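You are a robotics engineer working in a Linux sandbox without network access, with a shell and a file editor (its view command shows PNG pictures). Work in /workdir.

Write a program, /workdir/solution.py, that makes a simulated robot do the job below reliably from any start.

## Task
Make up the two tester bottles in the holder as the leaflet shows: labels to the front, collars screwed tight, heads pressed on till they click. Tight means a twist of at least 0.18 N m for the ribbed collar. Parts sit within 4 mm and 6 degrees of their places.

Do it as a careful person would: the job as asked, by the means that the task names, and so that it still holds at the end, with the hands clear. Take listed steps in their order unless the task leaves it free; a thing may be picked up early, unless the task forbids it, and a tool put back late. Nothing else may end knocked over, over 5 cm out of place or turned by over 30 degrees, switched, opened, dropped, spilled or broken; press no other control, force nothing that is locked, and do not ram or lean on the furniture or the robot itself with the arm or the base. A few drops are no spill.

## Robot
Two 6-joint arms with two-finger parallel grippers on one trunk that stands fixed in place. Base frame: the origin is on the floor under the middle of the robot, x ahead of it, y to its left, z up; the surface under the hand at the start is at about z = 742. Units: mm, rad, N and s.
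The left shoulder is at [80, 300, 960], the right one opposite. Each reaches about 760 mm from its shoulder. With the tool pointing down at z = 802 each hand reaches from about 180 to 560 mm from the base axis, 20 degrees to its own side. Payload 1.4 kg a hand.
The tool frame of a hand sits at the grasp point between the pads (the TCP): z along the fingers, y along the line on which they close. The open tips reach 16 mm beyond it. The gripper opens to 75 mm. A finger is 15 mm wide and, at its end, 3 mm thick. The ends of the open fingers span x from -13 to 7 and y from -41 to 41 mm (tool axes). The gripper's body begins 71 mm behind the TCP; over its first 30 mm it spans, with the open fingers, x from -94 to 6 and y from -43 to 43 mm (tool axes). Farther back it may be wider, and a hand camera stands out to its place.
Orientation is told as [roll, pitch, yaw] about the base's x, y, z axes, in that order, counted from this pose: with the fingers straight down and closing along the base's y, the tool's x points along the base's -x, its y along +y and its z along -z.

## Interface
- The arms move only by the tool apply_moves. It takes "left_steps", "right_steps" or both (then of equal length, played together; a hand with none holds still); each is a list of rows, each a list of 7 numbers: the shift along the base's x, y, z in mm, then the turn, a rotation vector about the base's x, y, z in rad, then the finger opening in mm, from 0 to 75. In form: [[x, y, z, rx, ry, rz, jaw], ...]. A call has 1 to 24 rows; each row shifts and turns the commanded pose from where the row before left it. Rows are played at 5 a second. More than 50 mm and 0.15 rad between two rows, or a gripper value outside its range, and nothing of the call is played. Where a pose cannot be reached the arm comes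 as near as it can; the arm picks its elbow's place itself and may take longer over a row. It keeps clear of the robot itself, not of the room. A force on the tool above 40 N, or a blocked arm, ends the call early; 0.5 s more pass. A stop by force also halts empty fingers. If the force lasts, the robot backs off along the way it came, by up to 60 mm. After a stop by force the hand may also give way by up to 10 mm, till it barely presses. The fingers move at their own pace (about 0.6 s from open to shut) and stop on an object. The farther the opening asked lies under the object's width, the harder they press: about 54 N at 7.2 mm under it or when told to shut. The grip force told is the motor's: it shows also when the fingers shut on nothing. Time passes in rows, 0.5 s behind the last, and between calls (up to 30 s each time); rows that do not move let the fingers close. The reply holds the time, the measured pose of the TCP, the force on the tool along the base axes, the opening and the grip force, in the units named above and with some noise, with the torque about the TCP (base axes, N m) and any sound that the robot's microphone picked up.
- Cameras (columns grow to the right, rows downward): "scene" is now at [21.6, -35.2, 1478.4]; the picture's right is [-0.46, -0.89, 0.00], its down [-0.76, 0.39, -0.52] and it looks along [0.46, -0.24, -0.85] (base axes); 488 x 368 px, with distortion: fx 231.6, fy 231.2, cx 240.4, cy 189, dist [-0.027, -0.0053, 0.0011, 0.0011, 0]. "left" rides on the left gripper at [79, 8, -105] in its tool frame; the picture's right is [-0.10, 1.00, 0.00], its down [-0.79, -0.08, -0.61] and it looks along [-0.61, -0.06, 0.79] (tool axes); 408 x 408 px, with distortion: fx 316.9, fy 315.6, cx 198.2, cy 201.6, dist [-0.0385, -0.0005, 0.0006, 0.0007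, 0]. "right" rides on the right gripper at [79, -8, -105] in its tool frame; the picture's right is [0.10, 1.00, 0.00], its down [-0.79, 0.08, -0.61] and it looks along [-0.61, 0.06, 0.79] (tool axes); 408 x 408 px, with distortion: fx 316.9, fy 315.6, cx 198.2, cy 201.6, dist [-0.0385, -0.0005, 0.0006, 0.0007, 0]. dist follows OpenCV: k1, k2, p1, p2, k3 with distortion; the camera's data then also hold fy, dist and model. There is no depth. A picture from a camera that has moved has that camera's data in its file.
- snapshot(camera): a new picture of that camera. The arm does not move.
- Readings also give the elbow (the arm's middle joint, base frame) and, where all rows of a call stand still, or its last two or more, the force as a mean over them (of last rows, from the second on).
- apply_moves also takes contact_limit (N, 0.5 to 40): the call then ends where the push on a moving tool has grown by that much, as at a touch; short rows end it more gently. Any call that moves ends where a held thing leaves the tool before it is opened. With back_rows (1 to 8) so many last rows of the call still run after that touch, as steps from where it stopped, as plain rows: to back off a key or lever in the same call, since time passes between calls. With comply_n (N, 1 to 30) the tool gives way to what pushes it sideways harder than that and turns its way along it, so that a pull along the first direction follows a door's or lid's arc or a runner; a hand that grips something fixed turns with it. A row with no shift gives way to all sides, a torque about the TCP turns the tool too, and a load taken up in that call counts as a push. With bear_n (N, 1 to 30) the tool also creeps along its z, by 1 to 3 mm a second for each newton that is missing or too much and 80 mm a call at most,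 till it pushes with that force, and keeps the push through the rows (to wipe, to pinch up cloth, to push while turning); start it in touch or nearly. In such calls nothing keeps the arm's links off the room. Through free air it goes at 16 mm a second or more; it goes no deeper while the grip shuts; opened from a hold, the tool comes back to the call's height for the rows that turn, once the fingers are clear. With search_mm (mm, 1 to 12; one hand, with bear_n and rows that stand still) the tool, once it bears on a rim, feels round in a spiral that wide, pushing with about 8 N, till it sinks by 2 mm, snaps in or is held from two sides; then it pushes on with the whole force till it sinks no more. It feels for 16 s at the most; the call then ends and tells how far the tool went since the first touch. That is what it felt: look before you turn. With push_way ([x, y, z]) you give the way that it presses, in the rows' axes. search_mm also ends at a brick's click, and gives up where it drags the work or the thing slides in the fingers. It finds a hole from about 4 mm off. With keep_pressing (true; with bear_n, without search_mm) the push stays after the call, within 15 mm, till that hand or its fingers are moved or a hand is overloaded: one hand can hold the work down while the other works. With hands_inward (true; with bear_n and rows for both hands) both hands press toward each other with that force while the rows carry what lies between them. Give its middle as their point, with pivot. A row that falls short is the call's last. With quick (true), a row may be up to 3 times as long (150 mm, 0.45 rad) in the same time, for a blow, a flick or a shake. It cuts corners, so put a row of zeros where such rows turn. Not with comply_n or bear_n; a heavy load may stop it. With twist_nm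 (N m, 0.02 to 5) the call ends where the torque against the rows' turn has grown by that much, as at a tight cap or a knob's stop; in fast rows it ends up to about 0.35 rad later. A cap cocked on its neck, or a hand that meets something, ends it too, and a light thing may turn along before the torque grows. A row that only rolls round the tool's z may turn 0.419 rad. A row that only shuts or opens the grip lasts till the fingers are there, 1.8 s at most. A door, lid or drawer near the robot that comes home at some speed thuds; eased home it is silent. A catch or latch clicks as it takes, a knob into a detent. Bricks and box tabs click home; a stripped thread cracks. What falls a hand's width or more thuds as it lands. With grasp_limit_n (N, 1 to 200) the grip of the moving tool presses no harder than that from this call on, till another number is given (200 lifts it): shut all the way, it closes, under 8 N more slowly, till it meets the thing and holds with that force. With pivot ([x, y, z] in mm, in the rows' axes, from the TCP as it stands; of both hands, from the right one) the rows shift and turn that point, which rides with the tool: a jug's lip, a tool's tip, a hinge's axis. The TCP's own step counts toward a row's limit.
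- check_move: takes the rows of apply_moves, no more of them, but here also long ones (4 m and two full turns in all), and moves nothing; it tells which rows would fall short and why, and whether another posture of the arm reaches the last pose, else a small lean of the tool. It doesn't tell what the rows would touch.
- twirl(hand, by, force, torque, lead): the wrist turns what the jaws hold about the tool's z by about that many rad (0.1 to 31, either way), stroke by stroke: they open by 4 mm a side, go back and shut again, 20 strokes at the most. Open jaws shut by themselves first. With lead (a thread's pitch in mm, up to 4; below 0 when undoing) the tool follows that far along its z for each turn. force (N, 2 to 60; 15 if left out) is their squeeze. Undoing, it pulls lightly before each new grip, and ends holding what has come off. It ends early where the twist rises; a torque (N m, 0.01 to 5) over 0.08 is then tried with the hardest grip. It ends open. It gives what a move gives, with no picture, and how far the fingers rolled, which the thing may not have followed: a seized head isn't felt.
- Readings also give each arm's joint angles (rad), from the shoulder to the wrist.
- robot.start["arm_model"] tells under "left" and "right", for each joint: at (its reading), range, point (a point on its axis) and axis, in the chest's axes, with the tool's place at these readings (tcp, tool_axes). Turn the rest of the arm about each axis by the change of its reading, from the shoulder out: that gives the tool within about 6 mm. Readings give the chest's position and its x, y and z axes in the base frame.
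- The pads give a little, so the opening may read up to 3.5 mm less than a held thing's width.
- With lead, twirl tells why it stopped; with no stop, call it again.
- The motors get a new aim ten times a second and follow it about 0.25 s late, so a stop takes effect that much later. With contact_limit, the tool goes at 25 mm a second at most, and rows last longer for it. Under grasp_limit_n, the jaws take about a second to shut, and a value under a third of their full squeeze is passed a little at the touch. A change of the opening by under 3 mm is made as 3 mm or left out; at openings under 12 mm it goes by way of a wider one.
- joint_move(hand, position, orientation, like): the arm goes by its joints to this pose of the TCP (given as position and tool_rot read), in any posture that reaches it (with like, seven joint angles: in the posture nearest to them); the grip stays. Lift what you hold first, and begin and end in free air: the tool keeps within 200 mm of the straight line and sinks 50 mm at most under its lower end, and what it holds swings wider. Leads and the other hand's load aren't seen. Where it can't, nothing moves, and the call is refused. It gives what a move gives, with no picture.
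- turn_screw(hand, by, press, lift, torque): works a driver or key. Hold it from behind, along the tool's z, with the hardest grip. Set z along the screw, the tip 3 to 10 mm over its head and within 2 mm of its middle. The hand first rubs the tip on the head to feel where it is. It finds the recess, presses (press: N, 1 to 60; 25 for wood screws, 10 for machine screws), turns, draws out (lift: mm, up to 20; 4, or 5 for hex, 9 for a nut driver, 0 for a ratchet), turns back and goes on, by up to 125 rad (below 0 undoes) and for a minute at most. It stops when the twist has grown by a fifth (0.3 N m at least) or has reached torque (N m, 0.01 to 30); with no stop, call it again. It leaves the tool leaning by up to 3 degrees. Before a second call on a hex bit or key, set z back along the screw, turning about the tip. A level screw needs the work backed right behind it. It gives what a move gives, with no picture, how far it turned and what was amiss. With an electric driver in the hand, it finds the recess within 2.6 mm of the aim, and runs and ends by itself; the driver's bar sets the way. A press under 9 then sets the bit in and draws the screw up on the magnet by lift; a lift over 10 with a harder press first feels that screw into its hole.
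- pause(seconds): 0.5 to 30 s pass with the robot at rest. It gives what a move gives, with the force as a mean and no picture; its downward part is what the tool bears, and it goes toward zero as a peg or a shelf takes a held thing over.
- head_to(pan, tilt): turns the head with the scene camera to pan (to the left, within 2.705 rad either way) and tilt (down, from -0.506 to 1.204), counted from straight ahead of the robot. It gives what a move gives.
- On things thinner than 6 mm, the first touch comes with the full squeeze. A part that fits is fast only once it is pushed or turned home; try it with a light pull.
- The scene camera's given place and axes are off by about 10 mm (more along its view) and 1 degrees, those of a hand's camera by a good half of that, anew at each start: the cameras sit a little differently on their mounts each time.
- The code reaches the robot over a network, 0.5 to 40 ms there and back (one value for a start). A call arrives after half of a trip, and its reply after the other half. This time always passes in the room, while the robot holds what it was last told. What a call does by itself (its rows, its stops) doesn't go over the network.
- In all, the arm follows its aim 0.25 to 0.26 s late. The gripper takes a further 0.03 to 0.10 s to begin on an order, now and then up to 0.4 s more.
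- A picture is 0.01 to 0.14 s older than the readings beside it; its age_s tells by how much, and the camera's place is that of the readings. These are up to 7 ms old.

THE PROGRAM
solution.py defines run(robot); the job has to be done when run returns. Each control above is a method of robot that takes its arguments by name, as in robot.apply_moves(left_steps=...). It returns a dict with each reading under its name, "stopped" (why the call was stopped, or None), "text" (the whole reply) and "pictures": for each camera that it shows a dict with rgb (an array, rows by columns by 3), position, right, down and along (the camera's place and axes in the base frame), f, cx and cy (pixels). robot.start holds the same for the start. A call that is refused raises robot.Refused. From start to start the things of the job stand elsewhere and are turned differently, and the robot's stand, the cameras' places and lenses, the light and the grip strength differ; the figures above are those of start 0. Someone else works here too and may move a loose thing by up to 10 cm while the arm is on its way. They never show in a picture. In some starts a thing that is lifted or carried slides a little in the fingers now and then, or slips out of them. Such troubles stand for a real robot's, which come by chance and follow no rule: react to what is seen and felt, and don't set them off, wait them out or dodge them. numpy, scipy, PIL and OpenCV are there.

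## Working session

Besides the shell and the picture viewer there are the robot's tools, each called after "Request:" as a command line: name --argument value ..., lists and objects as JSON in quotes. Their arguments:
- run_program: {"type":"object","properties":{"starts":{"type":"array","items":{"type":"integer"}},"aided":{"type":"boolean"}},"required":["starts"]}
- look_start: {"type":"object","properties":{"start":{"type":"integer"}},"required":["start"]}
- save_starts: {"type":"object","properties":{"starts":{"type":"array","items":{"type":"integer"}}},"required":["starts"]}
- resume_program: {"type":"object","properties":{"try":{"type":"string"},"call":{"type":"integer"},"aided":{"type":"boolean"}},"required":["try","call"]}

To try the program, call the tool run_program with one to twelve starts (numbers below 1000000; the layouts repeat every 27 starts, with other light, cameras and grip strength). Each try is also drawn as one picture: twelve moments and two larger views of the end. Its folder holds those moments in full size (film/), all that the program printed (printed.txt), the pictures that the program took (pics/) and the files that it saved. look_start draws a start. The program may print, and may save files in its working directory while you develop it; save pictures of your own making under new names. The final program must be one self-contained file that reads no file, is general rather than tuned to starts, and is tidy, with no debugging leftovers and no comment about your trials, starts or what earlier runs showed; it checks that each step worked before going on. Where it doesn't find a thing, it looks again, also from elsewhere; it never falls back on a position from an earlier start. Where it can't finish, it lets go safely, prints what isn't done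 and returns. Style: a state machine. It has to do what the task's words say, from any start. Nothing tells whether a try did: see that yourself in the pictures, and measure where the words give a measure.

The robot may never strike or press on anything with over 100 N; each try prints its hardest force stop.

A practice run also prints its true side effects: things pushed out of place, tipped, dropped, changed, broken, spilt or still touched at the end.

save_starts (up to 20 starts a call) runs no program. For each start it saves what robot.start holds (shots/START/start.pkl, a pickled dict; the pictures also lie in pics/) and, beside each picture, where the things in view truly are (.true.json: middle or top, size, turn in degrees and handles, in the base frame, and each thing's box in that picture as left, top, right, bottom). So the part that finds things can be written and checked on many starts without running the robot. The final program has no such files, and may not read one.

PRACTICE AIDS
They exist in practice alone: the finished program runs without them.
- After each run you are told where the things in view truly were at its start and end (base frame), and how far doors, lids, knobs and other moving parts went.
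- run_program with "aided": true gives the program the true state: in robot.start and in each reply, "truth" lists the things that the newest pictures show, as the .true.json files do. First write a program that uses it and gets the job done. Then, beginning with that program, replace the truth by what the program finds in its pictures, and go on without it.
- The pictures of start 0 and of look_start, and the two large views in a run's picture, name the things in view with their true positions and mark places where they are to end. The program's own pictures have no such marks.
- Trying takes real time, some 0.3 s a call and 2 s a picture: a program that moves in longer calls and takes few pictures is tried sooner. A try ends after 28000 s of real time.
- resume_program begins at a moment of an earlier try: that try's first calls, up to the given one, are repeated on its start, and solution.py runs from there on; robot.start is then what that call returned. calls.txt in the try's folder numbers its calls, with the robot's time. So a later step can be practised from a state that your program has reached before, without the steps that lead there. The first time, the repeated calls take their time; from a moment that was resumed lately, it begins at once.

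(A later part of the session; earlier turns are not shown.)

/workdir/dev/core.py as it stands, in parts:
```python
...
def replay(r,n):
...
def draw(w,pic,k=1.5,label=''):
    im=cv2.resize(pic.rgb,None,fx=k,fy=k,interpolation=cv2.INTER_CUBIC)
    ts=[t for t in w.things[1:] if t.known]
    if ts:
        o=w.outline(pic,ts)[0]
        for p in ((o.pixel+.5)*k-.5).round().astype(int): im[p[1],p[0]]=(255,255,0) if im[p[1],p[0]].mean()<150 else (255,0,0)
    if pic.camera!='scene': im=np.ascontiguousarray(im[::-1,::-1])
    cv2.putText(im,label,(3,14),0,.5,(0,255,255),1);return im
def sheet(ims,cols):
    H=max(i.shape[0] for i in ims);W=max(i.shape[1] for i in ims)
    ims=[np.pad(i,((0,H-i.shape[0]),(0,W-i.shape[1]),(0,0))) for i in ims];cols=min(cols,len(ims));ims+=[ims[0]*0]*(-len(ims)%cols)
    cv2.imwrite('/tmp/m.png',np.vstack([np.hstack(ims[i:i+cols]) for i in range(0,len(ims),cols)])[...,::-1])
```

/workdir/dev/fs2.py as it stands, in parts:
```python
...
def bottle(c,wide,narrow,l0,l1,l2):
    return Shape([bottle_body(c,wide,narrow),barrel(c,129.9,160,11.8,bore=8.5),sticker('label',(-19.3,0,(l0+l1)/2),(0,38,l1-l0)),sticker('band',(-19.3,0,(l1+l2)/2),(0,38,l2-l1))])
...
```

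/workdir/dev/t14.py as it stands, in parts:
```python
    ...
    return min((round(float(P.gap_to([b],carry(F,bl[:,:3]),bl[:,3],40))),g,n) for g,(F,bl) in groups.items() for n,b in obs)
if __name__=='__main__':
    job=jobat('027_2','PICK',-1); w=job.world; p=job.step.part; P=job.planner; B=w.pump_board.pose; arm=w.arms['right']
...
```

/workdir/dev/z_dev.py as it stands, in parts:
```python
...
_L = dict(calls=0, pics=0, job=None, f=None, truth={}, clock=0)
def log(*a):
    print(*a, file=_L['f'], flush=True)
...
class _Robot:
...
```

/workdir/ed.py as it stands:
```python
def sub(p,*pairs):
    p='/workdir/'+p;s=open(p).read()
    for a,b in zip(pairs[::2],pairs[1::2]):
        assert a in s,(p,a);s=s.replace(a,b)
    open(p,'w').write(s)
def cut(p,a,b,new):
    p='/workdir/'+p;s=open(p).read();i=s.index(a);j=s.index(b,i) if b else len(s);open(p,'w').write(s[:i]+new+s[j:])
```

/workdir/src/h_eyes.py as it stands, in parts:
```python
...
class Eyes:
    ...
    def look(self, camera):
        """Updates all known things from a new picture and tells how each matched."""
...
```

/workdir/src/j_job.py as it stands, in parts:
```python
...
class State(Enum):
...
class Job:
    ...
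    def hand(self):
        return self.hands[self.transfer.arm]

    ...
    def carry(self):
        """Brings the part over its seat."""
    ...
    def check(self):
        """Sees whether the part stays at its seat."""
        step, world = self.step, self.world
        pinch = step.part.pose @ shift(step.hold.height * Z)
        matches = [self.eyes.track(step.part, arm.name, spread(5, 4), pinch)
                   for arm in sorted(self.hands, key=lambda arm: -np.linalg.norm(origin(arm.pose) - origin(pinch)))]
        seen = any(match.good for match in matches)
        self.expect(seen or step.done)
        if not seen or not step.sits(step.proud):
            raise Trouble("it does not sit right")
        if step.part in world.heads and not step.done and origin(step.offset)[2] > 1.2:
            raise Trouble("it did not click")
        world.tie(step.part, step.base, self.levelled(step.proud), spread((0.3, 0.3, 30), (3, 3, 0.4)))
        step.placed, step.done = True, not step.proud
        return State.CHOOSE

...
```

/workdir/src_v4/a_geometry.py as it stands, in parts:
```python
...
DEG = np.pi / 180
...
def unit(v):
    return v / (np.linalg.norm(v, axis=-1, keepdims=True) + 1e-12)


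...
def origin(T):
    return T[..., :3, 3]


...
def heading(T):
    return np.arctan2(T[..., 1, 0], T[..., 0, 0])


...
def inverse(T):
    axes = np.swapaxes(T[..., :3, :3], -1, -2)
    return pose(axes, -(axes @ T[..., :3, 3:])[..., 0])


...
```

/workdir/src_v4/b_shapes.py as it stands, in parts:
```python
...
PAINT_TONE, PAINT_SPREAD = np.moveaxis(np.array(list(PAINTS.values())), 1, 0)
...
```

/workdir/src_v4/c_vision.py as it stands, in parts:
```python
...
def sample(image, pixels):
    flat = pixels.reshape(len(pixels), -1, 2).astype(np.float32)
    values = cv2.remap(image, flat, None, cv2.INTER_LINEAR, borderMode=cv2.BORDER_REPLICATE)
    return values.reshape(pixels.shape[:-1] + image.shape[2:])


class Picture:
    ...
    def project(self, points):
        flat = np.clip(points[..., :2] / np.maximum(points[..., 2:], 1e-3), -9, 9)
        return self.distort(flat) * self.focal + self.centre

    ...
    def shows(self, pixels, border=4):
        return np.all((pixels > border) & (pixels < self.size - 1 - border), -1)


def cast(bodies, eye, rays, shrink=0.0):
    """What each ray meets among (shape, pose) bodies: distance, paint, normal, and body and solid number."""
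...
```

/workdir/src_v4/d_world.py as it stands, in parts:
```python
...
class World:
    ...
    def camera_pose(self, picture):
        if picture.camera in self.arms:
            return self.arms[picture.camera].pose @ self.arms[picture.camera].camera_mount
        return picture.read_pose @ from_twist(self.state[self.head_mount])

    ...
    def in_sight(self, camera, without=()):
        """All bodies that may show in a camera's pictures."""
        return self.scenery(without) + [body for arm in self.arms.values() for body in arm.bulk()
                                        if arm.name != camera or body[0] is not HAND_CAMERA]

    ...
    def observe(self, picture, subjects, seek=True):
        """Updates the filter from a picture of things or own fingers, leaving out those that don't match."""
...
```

```bash
cd /workdir && cat src/d_world.py
```

```text
# --------------------------------------------------------------------------------------- world

BENCH_FRONT, BENCH_MIDDLE = 170.0, 450 * X
COLOURS = ("green", "pink")


class Thing:
    """Something on the bench. Its pose counts from the hand that holds it, or else from the room."""

    def __init__(self, world, name, shape):
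        self.world, self.name, self.shape = world, name, shape
        self.slot = world.allot(np.zeros(6))
        self.nominal, self.hand, self.known = np.eye(4), None, False

    @property
    def local(self):
        return self.nominal @ from_twist(self.world.state[self.slot])

    @property
    def pose(self):
        return self.hand.pose @ self.local if self.hand else self.local

    def bodies(self):
        return [(self.shape, self.pose)]

    def jacobian(self):
        result = self.hand.jacobian() if self.hand else np.zeros((6, len(self.world.state)))
        result[:, self.slot] = adjoint(self.pose)
        return result


class Arm:
    """An arm's readings and the errors that lie between them and its true pose."""
    PLAY = np.array([0.08, 0.08, 0.1, 0.14, 0.14, 0.2]) * DEG
    SAG_PER_NM = np.array([0, 0.02, 0.02, 0.33, 0.8, 0]) * DEG

    def __init__(self, world, name, start):
        self.world, self.name, self.side = world, name, 1 if name == "left" else -1
        self.zeros = world.allot(np.array([1, 1, 1, 2.5, 2.5, 2.5]) * DEG)
        self.sag = world.allot(np.array([0, 0.05, 0.08, 0.3, 0.5, 0]) * DEG)
        self.play = world.allot(self.PLAY)
        self.footing = world.allot(spread((0.4, 0.8, 0.4), 8))
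        self.mount = world.allot(spread(0.35, (4, 4, 7)))
        self.foot = shift(SHOULDER_AXIS * [1, self.side, 1])
        self.joints = None
        self.take_readings(start)
        self.read_mount = inverse(self.read_pose) @ Picture(name, start["pictures"][name]).read_pose

    def take_readings(self, reply):
        axes = Rotation.from_euler("xyz", reply[self.name + "_tool_rot"]).as_matrix()
        self.gap = reply[self.name + "_finger_gap"]
        self.move_to(pose(axes, reply[self.name + "_position"]) @ POINTING_DOWN)

    def move_to(self, read_pose):
        joints = joints_for(self.side, read_pose)
        if self.joints is not None:
            travel = np.abs(joints - self.joints)
            self.world.fade(self.play, self.PLAY, np.exp(-(travel + 0.3 * travel.max()) / 0.15 - 0.004))
        self.read_pose, self.joints = read_pose, joints

    def joint_errors(self, joints):
        state = self.world.state
        return state[self.zeros] + state[self.play] + (self.SAG_PER_NM + state[self.sag]) * gravity_torques(self.side, joints)

    def stand(self):
        return self.foot @ from_twist(self.world.state[self.footing]) @ inverse(self.foot)

    def frames(self, joints):
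        """True frames of the links and the tool at these joint readings."""
        stand = self.stand()
        return [stand @ frame for frame in link_frames(self.side, joints + self.joint_errors(joints))]

    def solve(self, tool):
        """Joint readings at which the tool truly has this pose."""
        joints = joints_for(self.side, inverse(self.stand()) @ tool)
        return joints - self.joint_errors(joints - self.world.state[self.zeros])

    @property
    def pose(self):
        return self.frames(self.joints)[-1]

    def bearing(self, point):
        x, y, _ = point - origin(self.foot)
        return np.arctan2(y, x)

    @property
    def camera_mount(self):
        return self.read_mount @ from_twist(self.world.state[self.mount])

    def bodies(self):
        """The fingers, whose outline the arm's own camera is set by."""
        tool = self.pose
        return [(shape, tool @ shift(side * self.gap / 2 * Y)) for side, shape in FINGERS.items()]

    def bulk(self):
        frames = self.frames(self.joints)
        return self.bodies() + [(PALM, frames[-1]), (HAND_CAMERA, frames[-1]), *zip(LINKS, frames[1:])]

    def joint_twists(self):
        frames = self.frames(self.joints)
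        axes = (-self.side * Z, Y, Y, Y, -self.side * X, -self.side * Z)
        return np.column_stack([adjoint(frame)[:, :3] @ axis for frame, axis in zip(frames[:5] + frames[4:5], axes)])

    def jacobian(self):
        by_joint = self.joint_twists()
        result = np.zeros((6, len(self.world.state)))
        result[:, self.zeros] = result[:, self.play] = by_joint
        result[:, self.sag] = by_joint * gravity_torques(self.side, self.joints)
        result[:, self.footing] = adjoint(self.foot)
        return result


@dataclass
class Match:
    """How many edge points of a thing were due in a picture, and what share of them was there."""
    due: int = 0
    share: float = 0.0

    @property
    def sure(self):
        return self.due >= 15 and self.share >= 0.66

    @property
    def good(self):
        return self.due >= 10 and self.share >= 0.55

    @property
    def bad(self):
        return self.due >= 10 and self.share < 0.4


class World:
    """Kalman filter over the errors of arms and cameras and the poses of the things."""

    def __init__(self, start):
        self.state, self.covariance = np.zeros(0), np.zeros((0, 0))
        self.random = np.random.default_rng(0)
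        self.arms = {name: Arm(self, name, start) for name in ("left", "right")}
        self.head_mount = self.allot(spread(0.9, (7, 7, 12)))
        self.things = []
        self.table = self.add("table", TABLE)
        self.holder = self.add("holder", HOLDER)
        self.bottle_board = self.add("bottle board", BOTTLE_BOARD)
        self.pump_board = self.add("pump board", PUMP_BOARD)
        self.floor_heights = {self.holder: PLATE_TOP, self.bottle_board: BOARD_TOP, self.pump_board: BOARD_TOP}
        self.bottles = [self.add(colour + " bottle", bottle_shape(colour)) for colour in COLOURS]
        self.rings = [self.add(colour + " ring", ring_shape(colour)) for colour in COLOURS]
        self.pumps, self.collars, self.heads = ([self.add(name, shape) for _ in COLOURS] for name, shape in
                                                (("pump", PUMP), ("collar", COLLAR), ("head", HEAD)))
        self.put(self.table, shift(742 * Z), spread(0, (0, 0, 8)))

    def allot(self, deviations):
        first = len(self.state)
        self.state = np.pad(self.state, (0, len(deviations)))
        self.covariance = np.diag(np.concatenate([np.diag(self.covariance), deviations ** 2]))
        return slice(first, len(self.state))

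    def add(self, name, shape):
        self.things.append(Thing(self, name, shape))
        return self.things[-1]

    def other(self, arm):
        return self.arms["right" if arm.side > 0 else "left"]

    def stack_on(self, base):
        """A base with the parts that stand in line with it."""
        return [thing for thing in self.things if thing.known and not thing.hand
                and np.linalg.norm((origin(thing.pose) - origin(base.pose))[:2]) < 15]

    def remember(self):
        return self.state.copy(), self.covariance.copy(), [(t.nominal, t.hand, t.known) for t in self.things]

    def recall(self, memory):
        self.state, self.covariance = memory[0].copy(), memory[1].copy()
        for thing, kept in zip(self.things, memory[2]):
            thing.nominal, thing.hand, thing.known = kept

    def fade(self, slot, deviations, kept):
        self.state[slot] *= kept
        self.covariance[slot] *= kept[:, None]
        self.covariance[:, slot] *= kept
        self.covariance[slot, slot] += np.diag(deviations ** 2 * (1 - kept ** 2))

    def loosen(self, thing, deviations, frame=None):
        """Admits that a thing may have moved by so much, along and about the axes of a frame."""
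        into = np.eye(6) if frame is None else adjoint(inverse(thing.pose) @ frame)
        self.covariance[thing.slot, thing.slot] += into * deviations ** 2 @ into.T

    def jostle(self, things, deviations, frame):
        """Admits that some things may have moved together."""
        into = np.zeros((len(self.state), 6))
        for thing in things:
            into[thing.slot] = adjoint(inverse(thing.pose) @ frame)
        self.covariance = self.covariance + into * deviations ** 2 @ into.T

    def put(self, thing, at, deviations, beside=None, hand=None, frame=None):
        """Takes a thing to be at a pose, known that well from another thing or arm, or from the room."""
        follows = beside.jacobian() if beside else np.zeros((6, len(self.state)))
        change = np.eye(len(self.state))
        change[thing.slot] = adjoint(inverse(at)) @ (follows - hand.jacobian() if hand else follows)
        self.covariance = change @ self.covariance @ change.T
        self.state[thing.slot] = 0
        thing.nominal, thing.hand, thing.known = inverse(hand.pose) @ at if hand else at, hand, True
        self.loosen(thing, deviations, frame)

    def lose(self, thing, near=None):
        """Takes a thing to be missing; its pose only tells where to begin the search."""
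        self.put(thing, thing.pose if near is None else near, spread(0, 0))
        thing.known = False

    def on_bench(self, spots):
        """Whether spots lie on the clear part of the bench, between the robot and the leaflet."""
        behind = (spots - origin(self.holder.pose)[:2]) @ self.holder.pose[:2, 0] * self.holder.known
        return (spots[..., 0] > BENCH_FRONT) & (behind < BACKDROP.corners[:, 0].min() - 20)

    @staticmethod
    def edge_of(fixture, points):
        """How far points lie outside a fixture's nearest side, and which way that side faces."""
        sides = fixture.shape.box[[0, 1, 3, 4]] @ inverse(fixture.pose)
        beyond = points @ sides[:, :3].T + sides[:, 3]
        return beyond.max(-1), sides[beyond.argmax(-1), :3]

    def riders(self, fixture):
        """The parts that stand on a fixture or hang in it."""
        return [thing for thing in self.things if fixture.known and fixture in self.floor_heights and thing.known
                and len(thing.shape.balls) and not thing.hand and self.edge_of(fixture, origin(thing.pose))[0] < 0]

    def stands_loose(self, thing):
        """Whether a thing rests on the table or on a board, and not in a seat or a hand."""
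        return not thing.hand and carry(thing.pose, thing.shape.corners)[:, 2].min() < origin(self.table.pose)[2] + BOARD_TOP + 2

    def is_sunk(self, thing):
        """Whether a thing's pose is impossible because it lies well inside a fixture."""
        centres, radii = carry(thing.pose, thing.shape.balls[:, :3]), thing.shape.balls[:, 3]
        return any(fixture.known and np.any(fixture.shape.distance(carry(inverse(fixture.pose), centres)) < radii - 6)
                   for fixture in self.floor_heights)

    def resting(self, shape, attitudes, spots, headings):
        """Poses of a shape that lies in these attitudes with its middle over these spots: on the table,
        on a fixture, or propped on a fixture's edge."""
        ground = np.column_stack([spots, np.full(len(spots), origin(self.table.pose)[2])])
        poses = shift(ground) @ turn(Z, headings) @ attitudes
        radius = shape.corners[:, 1].max()
        for fixture, height in self.floor_heights.items():
            if fixture.known and len(shape.balls):
                beyond, outward = self.edge_of(fixture, ground)
                propped = (0 < beyond) & (beyond < radius) & (tilt(poses) < 0.1) & shape.round
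                slope = propped * np.arctan(height / (0.9 * radius + np.abs(beyond)))
                rise = np.where(beyond <= 0, height, radius * np.sin(slope))
                poses = stepped(poses, np.hstack([np.cross(Z, outward) * slope[:, None], np.outer(rise, Z)]))
        return poses

    def set_down(self, thing, at, mm):
        """Takes a thing to rest about there; only upright and away from the fixtures' edges it is surely level."""
        length = np.ptp(thing.shape.corners, axis=0).max()
        propped = length < 60 and any(fixture.known and -7 < self.edge_of(fixture, origin(at))[0] < 25 for fixture in self.floor_heights)
        sway, rise = (min(10, 500 / length), 3) if propped or tilt(at) > 0.02 else (0.1, 0.15)
        self.put(thing, at, spread((sway, sway, 20), (mm, mm, rise)), self.table, frame=shift(carry(at, thing.shape.middle)))

    def relative(self, thing, other, frame):
        return adjoint(inverse(frame)) @ (thing.jacobian() - other.jacobian())

    def doubt(self, thing, other, frame):
        """Standard deviations of a thing's pose against another, as a twist in a frame."""
        rows = self.relative(thing, other, frame)
        return np.sqrt(np.maximum(np.diag(rows @ self.covariance @ rows.T), 0))

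    def tie(self, thing, other, at, deviations, frame=None):
        """Uses the knowledge that another thing keeps this one so near to a pose."""
        frame = at if frame is None else frame
        rows = self.relative(thing, other, frame)
        error = to_twist(inverse(frame) @ at @ inverse(thing.pose) @ frame)
        gain = self.covariance @ rows.T @ np.linalg.inv(rows @ self.covariance @ rows.T + np.diag(deviations ** 2))
        self.state = self.state + gain @ error
        self.covariance = self.covariance - gain @ rows @ self.covariance

    def camera_pose(self, picture):
        if picture.camera in self.arms:
            return self.arms[picture.camera].pose @ self.arms[picture.camera].camera_mount
        return picture.read_pose @ from_twist(self.state[self.head_mount])

    def camera_jacobian(self, picture):
        arm = self.arms.get(picture.camera)
        result = arm.jacobian() if arm else np.zeros((6, len(self.state)))
        result[:, arm.mount if arm else self.head_mount] = adjoint(self.camera_pose(picture))
        return result

    def scenery(self, without=()):
        bodies = [(thing.shape, thing.pose) for thing in self.things if thing.known and thing not in without]
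        return bodies + [(BACKDROP, self.holder.pose)] * self.holder.known

    def in_sight(self, camera, without=()):
        """All bodies that may show in a camera's pictures."""
        return self.scenery(without) + [body for arm in self.arms.values() for body in arm.bulk()
                                        if arm.name != camera or body[0] is not HAND_CAMERA]

    def outline(self, picture, subjects):
        """The subjects' outline, the subject of each of its points, and how the state moves the points."""
        bodies = [(index, body) for index, subject in enumerate(subjects) for body in subject.bodies()]
        outline = Outline(picture, self.camera_pose(picture), [body for _, body in bodies], self.in_sight(picture.camera),
                          [carry(arm.pose, (-15, 0, -18)) for arm in self.arms.values() if arm not in subjects])
        subject_of = np.array([index for index, _ in bodies])[outline.owner]
        camera = self.camera_jacobian(picture)
        motion = np.zeros((len(outline), 2, len(self.state)))
        for index, subject in enumerate(subjects):
            motion[subject_of == index] = outline.by_twist[subject_of == index] @ (subject.jacobian() - camera)
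        return outline, subject_of, motion

    def seek(self, picture, subjects):
        """Moves the state, within its doubt, to where the subjects roughly match the picture."""
        outline, subject_of, motion = self.outline(picture, subjects)
        share = np.minimum(1, 90 / np.bincount(subject_of, minlength=1).clip(1))[subject_of]
        rows = np.flatnonzero(self.random.random(len(outline)) < share)
        if len(rows) < 8:
            return
        values, vectors = np.linalg.eigh(self.covariance)
        root = vectors * np.sqrt(np.maximum(values, 0))
        moves, sizes, ways = np.linalg.svd(motion[rows].reshape(2 * len(rows), -1) @ root, full_matrices=False)
        moves, ways = (moves * sizes)[:, :12], ways[:12]
        pixels = np.percentile(np.abs(moves), 95, axis=0)
        if pixels[0] < 1:
            return
        trials = self.random.normal(size=(1200, 12)) * 1.3 * (pixels > 0.5)
        for _ in range(7):
            trials[0] = trials.mean(0)
            width = np.max(trials.std(0) * pixels)
            placed = outline.pixel[rows] + (trials @ moves.T).reshape(len(trials), -1, 2)
            scores = outline.rough_match(rows, placed, np.clip(width / 3, 0.8, 5)).sum(1) - 0.5 * np.sum(trials ** 2, 1)
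            best = trials[np.argsort(-scores)[:16]]
            if width < 1:
                break
            scatter = 0.45 * best.std(0) + 0.15 * trials.std(0)
            trials = best[self.random.integers(16, size=400) ** 2 // 16] + self.random.normal(size=(400, 12)) * scatter
        self.state = self.state + root @ (best[:4].mean(0) @ ways)

    def refine(self, picture, subjects, prior, width):
        """One robust step of the iterated update. Gives the pictures's information and the matches."""
        outline, subject_of, motion = self.outline(picture, subjects)
        size = len(self.state)
        if not len(outline):
            return np.zeros((size, size)), [Match() for _ in subjects]
        offsets, merits = outline.crossings(width)
        member = subject_of[:, None] == np.arange(len(subjects))
        swelling = member * outline.outward[:, None]
        rows = np.hstack([np.einsum("ni,nij->nj", outline.normal, motion), swelling])
        covariance = np.pad(self.covariance, (0, len(subjects)))
        covariance[size:, size:] = np.eye(len(subjects)) * 0.2 ** 2
        variance = (0.25 ** 2 + (0.15 * picture.focal[0] / outline.reach) ** 2) * (2 + member.sum(0) / 25)[subject_of]
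        change = np.pad(self.state - prior, (0, len(subjects)))
        offsets = offsets + (rows @ change)[:, None]
        each = np.arange(len(outline))
        for tolerance in np.geomspace(width / 2, 0.6, 5):
            misses = offsets - (rows @ change)[:, None]
            slack = np.hypot(tolerance, 0.25 * picture.focal[0] / outline.reach)
            votes = merits / (1 + (misses / slack[:, None]) ** 2 / 2) ** 2
            pick = votes.argmax(1)
            weighted = rows.T * (votes[each, pick] / variance)
            information = weighted @ rows
            change = covariance @ np.linalg.solve(np.eye(len(change)) + information @ covariance,
                                                  weighted @ offsets[each, pick])
        self.state = prior + change[:size]
        found = np.minimum(votes[each, pick] / 0.4, 1)
        own = information[size:, size:] + np.linalg.inv(covariance[size:, size:])
        information = information[:size, :size] - information[:size, size:] @ np.linalg.solve(own, information[size:, :size])
        return information, [Match(int(m.sum()), float(found[m].sum() / max(m.sum(), 1))) for m in member.T]

    def observe(self, picture, subjects, seek=True):
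        """Updates the filter from a picture of things or own fingers, leaving out those that don't match."""
        prior, matches = self.state, {}
        while subjects:
            if seek:
                self.seek(picture, subjects)
            for width in (5, 3, 3) if seek else (7, 5, 3, 3):
                information, found = self.refine(picture, subjects, prior, width)
            matches.update(zip(subjects, found))
            doubtful = [s for s in subjects if matches[s].due and not matches[s].good]
            if not doubtful:
                updated = self.covariance @ np.linalg.inv(np.eye(len(prior)) + information @ self.covariance)
                self.covariance = (updated + updated.T) / 2
                break
            self.state = prior
            subjects = [s for s in subjects if matches[s].good]
        return matches
```

```bash
cd /workdir && cat src/e_finder.py src/h_eyes.py; sed -n '150,200p' runs/033_start15/log.txt | grep -E '^==|^!!|yaw' | cut -c1-200 | head -12
```

```text
# -------------------------------------------------------------------------------------- finding

@functools.cache
def surface(shape):
    """Points on the outside of a shape, with their normals and paints."""
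    random, found = np.random.default_rng(0), []
    for way in unit(random.normal(size=(24, 3))):
        eye = shape.middle + 1000 * way
        rays = unit(random.uniform(shape.corners.min(0), shape.corners.max(0), (120, 3)) - eye)
        depth, paint, normal, _ = cast([(shape, np.eye(4))], eye, rays)
        met = np.isfinite(depth)
        found.append(np.column_stack([eye + rays[met] * depth[met, None], normal[met], paint[met]]))
    rows = random.permutation(np.vstack(found))[:300]
    return rows[:, :3], rows[:, 3:6], rows[:, 6].astype(int)


def misfit(tone, paint, normal):
    return np.sum(((tone - lit(paint, normal)) / PAINT_SPREAD[paint]) ** 2, -1)


class Finder:
    """Finds things where a picture's colours are not explained by what is known so far."""
    STRIDE = 3

    def __init__(self, world, picture):
        self.world, self.picture = world, picture
        self.depth = self.tone = self.rival = None

    def explain(self):
        """Works out for each pixel the depth of what is known, and the misfit that a new thing has to beat."""
        picture, camera = self.picture, self.world.camera_pose(self.picture)
        grid = np.stack(np.meshgrid(*(np.arange(1.0, size, self.STRIDE) for size in picture.size)), -1)
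        rays = picture.rays(grid.reshape(-1, 2)) @ camera[:3, :3].T
        depth, paint, normal, _ = cast(self.world.in_sight(picture.camera), origin(camera), rays)
        depth = np.minimum(depth, 1e4)
        ahead = np.all(np.abs((origin(camera) + rays * depth[:, None])[:, :2] - (430, 0)) < (230, 500), 1)
        known = ahead & (paint != PAINT["other"])
        offsets = sample(picture.tone, grid).reshape(-1, 3) - lit(paint, normal)
        self.tone = picture.tone - np.median(offsets[known] if known.any() else offsets, 0)

        def full(values):
            return cv2.resize(values.reshape(*grid.shape[:2], -1).astype(np.float32), tuple(picture.size),
                              interpolation=cv2.INTER_NEAREST)

        as_known = np.sum(((self.tone - full(lit(paint, normal))) / full(PAINT_SPREAD[paint])) ** 2, -1)
        as_any = np.min([misfit(self.tone, each, 0.7 * Z) for name, each in PAINT.items() if name != "other"], 0)
        self.depth, self.rival = full(depth), np.minimum(np.minimum(as_known, as_any + 6), 12)

    def scores(self, shape, poses):
        """For each pose, how far a shape's paints show inside its outline and not around it; 1 at best."""
        points, normals, paints = surface(shape)
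        camera = self.world.camera_pose(self.picture)
        sight, normals = carry(poses, points) - origin(camera), normals @ np.swapaxes(poses[:, :3, :3], 1, 2)
        pixels, reach = self.picture.project(sight @ camera[:3, :3]), np.linalg.norm(sight, axis=-1)

        def evidence(at, paint, normal, distance):
            column, row = np.moveaxis(np.clip(at.round(), 0, self.picture.size - 1).astype(int), -1, 0)
            shown = self.picture.shows(at, 0) & (distance < self.depth[row, column] + 15)
            return shown * np.tanh((self.rival[row, column] - misfit(self.tone[row, column], paint, normal)) / 3)

        facing = np.maximum(-np.sum(sight * normals, -1), 0) / np.sqrt(np.bincount(paints))[paints]
        inside = np.sum(facing * evidence(pixels, paints, normals, reach).clip(-0.2), 1) / facing.sum(1)
        ways = compass(16)[:, :2]
        outermost = np.take_along_axis(pixels, (pixels @ ways.T).argmax(1)[..., None], 1)
        outermost = np.hstack([outermost, (outermost + np.roll(outermost, 1, 1)) / 2])
        around = outermost + np.vstack([ways, ways]) * (2 + 6 * self.picture.focal[0] / reach.mean(1))[:, None, None]
        return inside - 1.5 * np.maximum(evidence(around, shape.paint, 0.7 * Z, 0), 0).mean(1)

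    def guesses(self, shape, near, radius):
        """The likeliest resting poses of a shape, by a particle search over place and heading."""
        random, camera = self.world.random, self.world.camera_pose(self.picture)
        row, column = np.nonzero(self.rival - misfit(self.tone, shape.paint, 0.7 * Z) > 2)
        rays = self.picture.rays(np.column_stack([column, row]).astype(float)) @ camera[:3, :3].T
        attitude = random.integers(-1, len(shape.attitudes), len(rays)).clip(0)
        headings = random.uniform(0, 2 * np.pi, len(rays))
        key, middle = np.moveaxis(carry(turn(Z, headings) @ shape.attitudes[attitude],
                                        [shape.solids[0].corners.mean(0), shape.middle]), 1, 0)
        drop = origin(self.world.table.pose)[2] + BOARD_TOP / 2 + key[:, 2] - origin(camera)[2]
        spots = (origin(camera) + rays * (drop / np.minimum(rays[:, 2], -0.01))[:, None] + middle - key)[:, :2]

        def allowed(places):
            return (np.linalg.norm(places - near[:2], axis=1) < radius) & self.world.on_bench(places)

        inside = np.flatnonzero(allowed(spots))
        if not len(inside):
            return []
        size = np.ptp(shape.corners, axis=0)[:2].min()
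        _, cell, crowd = np.unique((spots[inside] / size).round(), axis=0, return_inverse=True, return_counts=True)
        chance = 1 / np.sqrt(crowd[cell.ravel()])
        drawn = random.choice(inside, 1000 + 600 * len(shape.attitudes), p=chance / chance.sum())
        trials, attitude = np.column_stack([spots, headings])[drawn], attitude[drawn]
        for scatter, kept in ((0.15, 60), (0.15, 40), (0.08, 24), (0.04, 16), (0.02, 12)):
            trials = trials + random.normal(size=trials.shape) * scatter * (size, size, 2.5)
            poses = self.world.resting(shape, shape.attitudes[attitude], trials[:, :2], trials[:, 2])
            scores, best = self.scores(shape, poses) - ~allowed(trials[:, :2]), []
            left = np.where(scores > scores.max() - 0.25 - 4 * scatter, scores, -np.inf)
            while len(best) < kept and np.isfinite(left.max()):
                best.append(left.argmax())
                spins = shape.round and abs(shape.attitudes[attitude[best[-1]], 2, 2]) > 0.9
                alike = ((np.abs(wrap(trials[:, 2] - trials[best[-1], 2])) < 0.6) | spins) & (attitude == attitude[best[-1]])
                left[alike & (np.linalg.norm(trials[:, :2] - trials[best[-1], :2], axis=1) < 0.7 * size)] = -np.inf
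            trials, attitude = np.repeat(trials[best], 40, 0), np.repeat(attitude[best], 40, 0)
        return [poses[index] for index in best if scores[index] > 0.2]

    def try_out(self, thing, guess):
        """Fits a thing to the picture from a guess; gives how well its edges and its colours match."""
        close = self.picture.camera != "scene" and thing not in self.world.floor_heights
        self.world.set_down(thing, guess, 6 if close else 30)
        match = self.world.observe(self.picture, [thing], seek=close)[thing]
        return match, self.scores(thing.shape, thing.pose[None])[0]

    def find(self, thing, near, radius):
        """Looks for a thing within a radius of a point, and enters it in the world if it matches.
        What stood on it goes along."""
        world, results = self.world, []
        before = world.remember()
        riders = {rider: inverse(thing.pose) @ rider.pose for rider in world.riders(thing)}
        for each in (thing, *riders):
            each.known = False
        bare = world.remember()
        self.explain()
        for guess in self.guesses(thing.shape, near, radius):
            match, score = self.try_out(thing, guess)
            if match.sure and score > (0.25 if self.picture.camera == "scene" else 0.42) and not world.is_sunk(thing):
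                results.append((match.share + score - 0.25 * min(tilt(guess), 1), world.remember()))
            world.recall(bare)
        world.recall(max(results, key=lambda result: result[0])[1] if results else before)
        for rider, place in riders.items() if results else ():
            world.put(rider, thing.pose @ place, spread((0.2, 0.2, 2), (1, 1, 0.3)), thing)
        return bool(results)
# -------------------------------------------------------------------------------------- looking

class Eyes:
    """Takes pictures, keeps the world up to date with them, and searches for what is missing."""

    def __init__(self, robot, planner, hands):
        self.robot, self.planner, self.world, self.hands = robot, planner, planner.world, hands
        self.picture = None

    def snapshot(self, camera):
        self.picture = Picture(camera, self.robot.snapshot(camera=camera)["pictures"][camera])
        arm = self.world.arms.get(camera)
        if arm:
            arm.move_to(self.picture.read_pose @ inverse(arm.read_mount))
        return self.picture

    def look(self, camera):
        """Updates all known things from a new picture and tells how each matched."""
        known = [thing for thing in self.world.things if thing.known and thing is not self.world.table]
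        matches = collections.defaultdict(Match, self.world.observe(self.snapshot(camera), known))
        for bottle in self.world.bottles:
            if matches[bottle].share > 0.4 and self.label_is_behind(bottle):
                self.world.put(bottle, bottle.pose @ turn(Z, np.pi), spread(0, 0), beside=bottle, hand=bottle.hand)
        return matches

    def label_is_behind(self, bottle):
        """Whether the latest picture shows a bottle's label on the side that is taken for its back."""
        picture, camera = self.picture, self.world.camera_pose(self.picture)
        facing = unit(carry(inverse(bottle.pose), origin(camera)) - 80 * Z)[0]
        patch = carry(bottle.pose, [(19.5 * np.sign(facing), y, z) for y in (-10, 0, 10) for z in range(60, 111, 5)])
        sight, pixels = patch - origin(camera), picture.project(carry(inverse(camera), patch))
        depth = cast(self.world.in_sight(picture.camera, [bottle]), origin(camera), unit(sight), shrink=-4)[0]
        shown = picture.shows(pixels) & (depth > np.linalg.norm(sight, axis=1))
        if abs(facing) < 0.3 or shown.sum() < 9:
            return False
        dye = sample(picture.tone, pixels[shown, None])[:, 0, 1] / PAINT_TONE[bottle.shape.paint, 1]
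        return np.mean(dye > 0.55 if facing < 0 else np.abs(dye) < 0.3) > 0.8

    def track(self, thing, camera, slack, frame):
        """Looks at a thing that may have shifted by the slack; tells how it matched."""
        world = self.world
        match = self.look(camera)[thing]
        if match.due >= 10 and match.share < 0.78:
            memory = world.remember()
            world.loosen(thing, slack, frame)
            shifted = world.observe(self.picture, [thing])[thing]
            if shifted.good and shifted.share > match.share + 0.08 and shifted.due > 0.7 * match.due:
                return shifted
            world.recall(memory)
        return match

    def glance(self, camera):
        """Looks, and searches anew for whatever stands loose and does not match any more."""
        matches = self.look(camera)
        for thing, match in matches.items():
            if match.due >= 40 and match.share < 0.5 and self.world.stands_loose(thing):
                self.find(thing, origin(thing.pose), 140)
        return matches

    def heading_holds(self, thing):
        """Tries a thing at all headings in the latest picture, and turns it if clearly more of its edges show at another."""
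        world, trials = self.world, []
        before, front = world.remember(), thing.pose[:3, 0]
        for angle in range(0, 360, 20):
            world.put(thing, thing.pose @ turn(Z, angle * DEG), spread((0, 0, 8), (1, 1, 0)), thing, thing.hand)
            match = world.observe(self.picture, [thing])[thing]
            holds = angle_between(thing.pose[:3, 0], front) < 12 * DEG
            trials.append((match.due * (match.share - 0.5) + 5 * holds, holds, world.remember()))
            world.recall(before)
        _, holds, memory = max(trials, key=lambda trial: trial[0])
        world.recall(before if holds else memory)
        return holds

    def confirm(self, thing, at, frame, beside):
        """Tries whether the latest picture shows a thing at about this pose, and enters it there if so."""
        memory = self.world.remember()
        self.world.put(thing, at, spread((3, 3, 10), (2, 2, 4)), beside, frame=frame)
        match = self.world.observe(self.picture, [thing])[thing]
        if match.due < 30 or match.share < 0.65:
            self.world.recall(memory)
        return thing.known

    def find(self, thing, near, radius):
        """Looks for a thing in the latest picture."""
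        return Finder(self.world, self.picture).find(thing, near, radius)

    def go_and_look(self, arm, points, azimuth=None, distance=280, dip=45 * DEG, behind=()):
        """Brings a hand's camera to see some points; gives the matches, none if there is no such view."""
        hand, points = self.hands[arm], np.atleast_2d(points)
        azimuth = arm.bearing(points.mean(0)) if azimuth is None else azimuth
        tool = self.planner.viewpoint(arm, points, azimuth, distance, hand.margin() + 10, dip, behind)
        if tool is None:
            return collections.defaultdict(Match)
        hand.travel(tool)
        hand.open(WIDE_OPEN)
        return self.look(arm.name)

    def set_camera(self, arm):
        """Finds how a hand's camera sits on its mount from the outline of the fingers."""
        for opening in (35, WIDE_OPEN):
            self.hands[arm].open(opening)
            self.world.observe(self.snapshot(arm.name), [arm])
== CHOOSE step1 pink bottle call115 cpu34
== CARRY step1 pink bottle call116 cpu35
  p51 l ho567:81 bobo54:100 pubo244:83 grbo123:93 pibo207:95 pu115:88 co046:86 co161:93 he031:85 seat[ 1.2 -2.9 50.8] ax[-0.6  0.6] yaw-2.1 btilt0.1 inhand[-3.2  0.1  5. ] a[-29.2   0.5] T[ 6.6  2.7 -
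  p52 r ho62:69 bobo67:74 pibo265:78 grri40:61 seat[-3.2  1.1 50.7] ax[ 0.3 -0.5] yaw-1.6 btilt0.1 inhand[-5.  -0.2  6.2] a[-28.1   0. ] T[ 4.4  5.6 -2.9] T[ 7.9  2.2 -2.6]
  p53 l ho563:83 bobo55:100 pubo245:84 grbo123:93 pibo212:94 pu115:88 co046:86 co161:93 he031:85 seat[-3.  -1.7 50.8] ax[0.2 0.4] yaw-1.8 btilt0.1 inhand[-4.9 -0.2  6.2] a[-28.9   0.1] T[ 4.1  3.9 -2.
== INSERT step1 pink bottle call123 cpu36
  p54 r ho68:70 bobo68:79 pibo261:76 grri32:67 seat[-0.2  1.9 44.1] ax[ 0.2 -0.7] yaw0.3 btilt0.1 inhand[-5.3 -0.3  6.5] a[-28.3  -0.1] T[ 4.2  4.7 -2.1] T[ 7.9  2.1 -2.2]
  p54 r pibo261:75 seat[-0.3  2.7 43.8] ax[ 0.2 -0.6] yaw0.3 btilt0.1 inhand[-6.2 -0.3  7.4] a[-28.4  -0.1] T[ 4.2  5.7 -2.4] T[ 7.9  2.1 -2.2]
  p55 l ho557:83 bobo55:100 pubo245:84 grbo123:93 pibo230:94 pu115:90 co046:85 co161:93 he031:85 seat[ 0.  0. 44.] ax[ 0.1 -0.1] yaw0.0 btilt0.1 inhand[-5.3 -0.3  6.6] a[-28.9  -0. ] T[ 4.1  3.6 -2. ]
  p56 r ho80:64 bobo69:82 pibo256:74 grri30:71 seat[-2.8  2.  33.4] ax[ 0.4 -0.6] yaw-0.0 btilt0.1 inhand[-5.7 -0.3  6.8] a[-28.4  -0.1] T[ 3.9  5.2 -1.4] T[ 7.8  2.1 -1.8]
  p56 r pibo261:75 seat[-2.8  2.2 33. ] ax[ 0.4 -0.3] yaw0.0 btilt0.1 inhand[-6.4 -0.2  7.7] a[-28.7  -0.1] T[ 4.   5.8 -1.8] T[ 7.8  2.1 -1.8]
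  p57 l ho553:81 bobo55:100 pubo245:84 grbo124:92 pibo247:88 pu115:88 co046:85 co161:93 he032:84 seat[-2.7 -0.1 32.9] ax[0.4 0. ] yaw-0.1 btilt0.1 inhand[-5.5 -0.3  6.8] a[-29.1  -0.1] T[ 3.8  3.9 -1.
```

```bash
cd /workdir/dev && cat > t15.py <<'E'
from core import *
def evid(job,pic,bottle):
    w=job.world;camera=w.camera_pose(pic)
    facing = unit(carry(inverse(bottle.pose), origin(camera)) - 80 * Z)[0]
    patch = carry(bottle.pose, [(19.5 * np.sign(facing), y, z) for y in (-10, 0, 10) for z in range(60, 111, 5)])
    sight, pixels = patch - origin(camera), pic.project(carry(inverse(camera), patch))
    depth = cast(w.in_sight(pic.camera, [bottle]), origin(camera), unit(sight), shrink=-4)[0]
    shown = pic.shows(pixels) & (depth > np.linalg.norm(sight, axis=1))
    if shown.sum()<3: return None
    dye = sample(pic.tone, pixels[shown, None])[:, 0, 1] / PAINT_TONE[bottle.shape.paint, 1]
    return facing,shown.sum(),np.percentile(dye,(10,50,90))
if __name__=='__main__':
    ims=[]
    for n in range(5,40):
        job,pic=replay(sys.argv[1],n); b=job.world.bottles[1]
        if not b.known: continue
        m=job.world.observe(pic,[t for t in job.world.things[1:] if t.known])
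        e=evid(job,pic,b)
        if e: print(n,pic.camera,m[b],'h%.0f'%(heading(b.pose)/DEG),*e)
        if n in (10,11,32,33,34,37): ims.append(draw(job.world,pic,1,str(n)))
    sheet(ims,3)
E
python3 t15.py 033_15
```

```text
7 left Match(due=128, share=0.5115191384505597) h116 0.6601870260949979 6 [0.   0.14 0.2 ]
17 scene Match(due=50, share=0.7236615453344787) h118 0.12672801209409848 33 [-0.06  0.01  0.07]
21 scene Match(due=4, share=0.6457588966211552) h118 0.12446668359802157 17 [-0.07 -0.03  0.03]
32 left Match(due=233, share=0.7478227815717708) h119 -0.2571036536726246 9 [0.48 0.53 0.58]
33 left Match(due=266, share=0.7250727154713882) h119 -0.25728093606923924 21 [0.4  0.47 0.52]
34 left Match(due=310, share=0.7792495495655645) h119 -0.250007138899879 24 [0.33 0.41 0.47]
36 right Match(due=222, share=0.6723784278159175) h-7 -0.9631957997439581 27 [0.84 0.88 0.9 ]
37 left Match(due=217, share=0.7059507729607571) h174 0.2685376255143849 24 [-0.13  0.08  0.5 ]
38 right Match(due=106, share=0.9712684442951345) h178 0.9680430547455842 27 [0.85 0.88 0.91]
39 scene Match(due=26, share=0.655915028285746) h-52 0.5179201287787766 33 [0.8  0.85 0.88]
```

View /tmp/m.png

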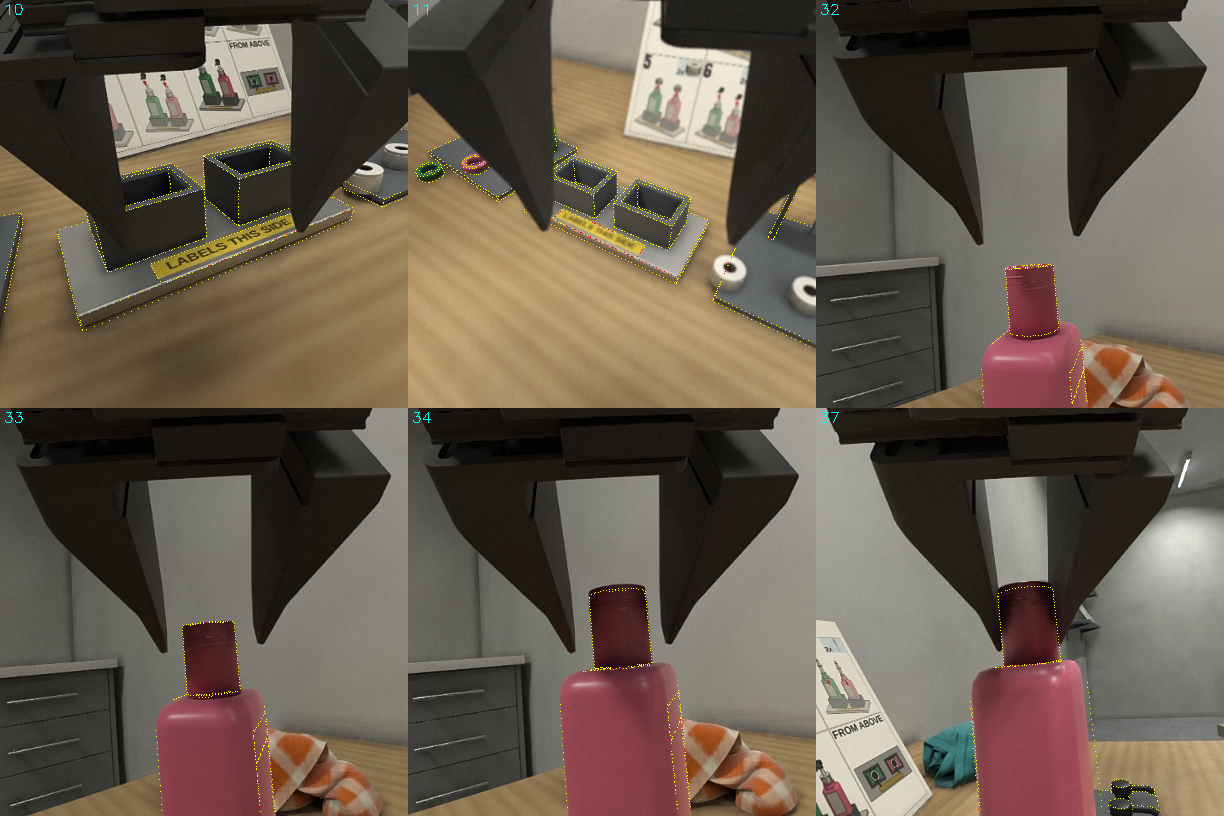

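```bash
cd /workdir && python3 - <<'E'
from ed import *
sub('src/j_job.py','''        """Sees whether the part stays at its seat."""
        step, world = self.step, self.world
''','''        """Sees whether the part stays at its seat; the head's camera has the best view of a label."""
        step, world = self.step, self.world
        if step.part in world.bottles:
            self.eyes.look("scene")
''')
E
cat > dev/e16.py <<'E'
# induced drop, for practice only
_D=dict(plan=None)
_get=_Robot.__getattr__
def _getattr(s,n):
    f=_get(s,n)
    if n!='apply_moves': return f
    def call(**kw):
        job=_L['job']
        if _D['plan'] is None:
            rnd=_D['rnd']=np.random.default_rng(int(np.asarray(s.start['pictures']['scene']['rgb']).sum())+SALT)
            _D['plan']=[int(rnd.choice(DROP_STEPS))]
        i=next((i for i,x in enumerate(job.steps) if x is job.step),-1)
        h='left' if 'left_steps' in kw else 'right'; R=[list(r) for r in kw[h+'_steps']]
        if job.state is State.CARRY and i in _D['plan'] and job.step.part.hand and job.step.part.hand.name==h and len(R)>8:
            _D['plan'].remove(i); k=int(_D['rnd'].integers(1,len(R)-4))
            R=R[:k+2]; R[-1][6]=R[-2][6]=min(job.step.part.hand.gap+12,75); R+=[[0]*6+[R[-1][6]],[0]*7]
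            log('!! DROP step',i,'row',k)
            r=dict(f(**{h+'_steps':R})); r['stopped']='stopped in row 1: the held thing left the tool'; return r
        return f(**kw)
    return call
_Robot.__getattr__=_getattr
E
./mk.sh dev/e16.py 'SALT=0; DROP_STEPS=[0,1,2,3,4,5,6,7,8,9]'
```

```text
(no output)
```

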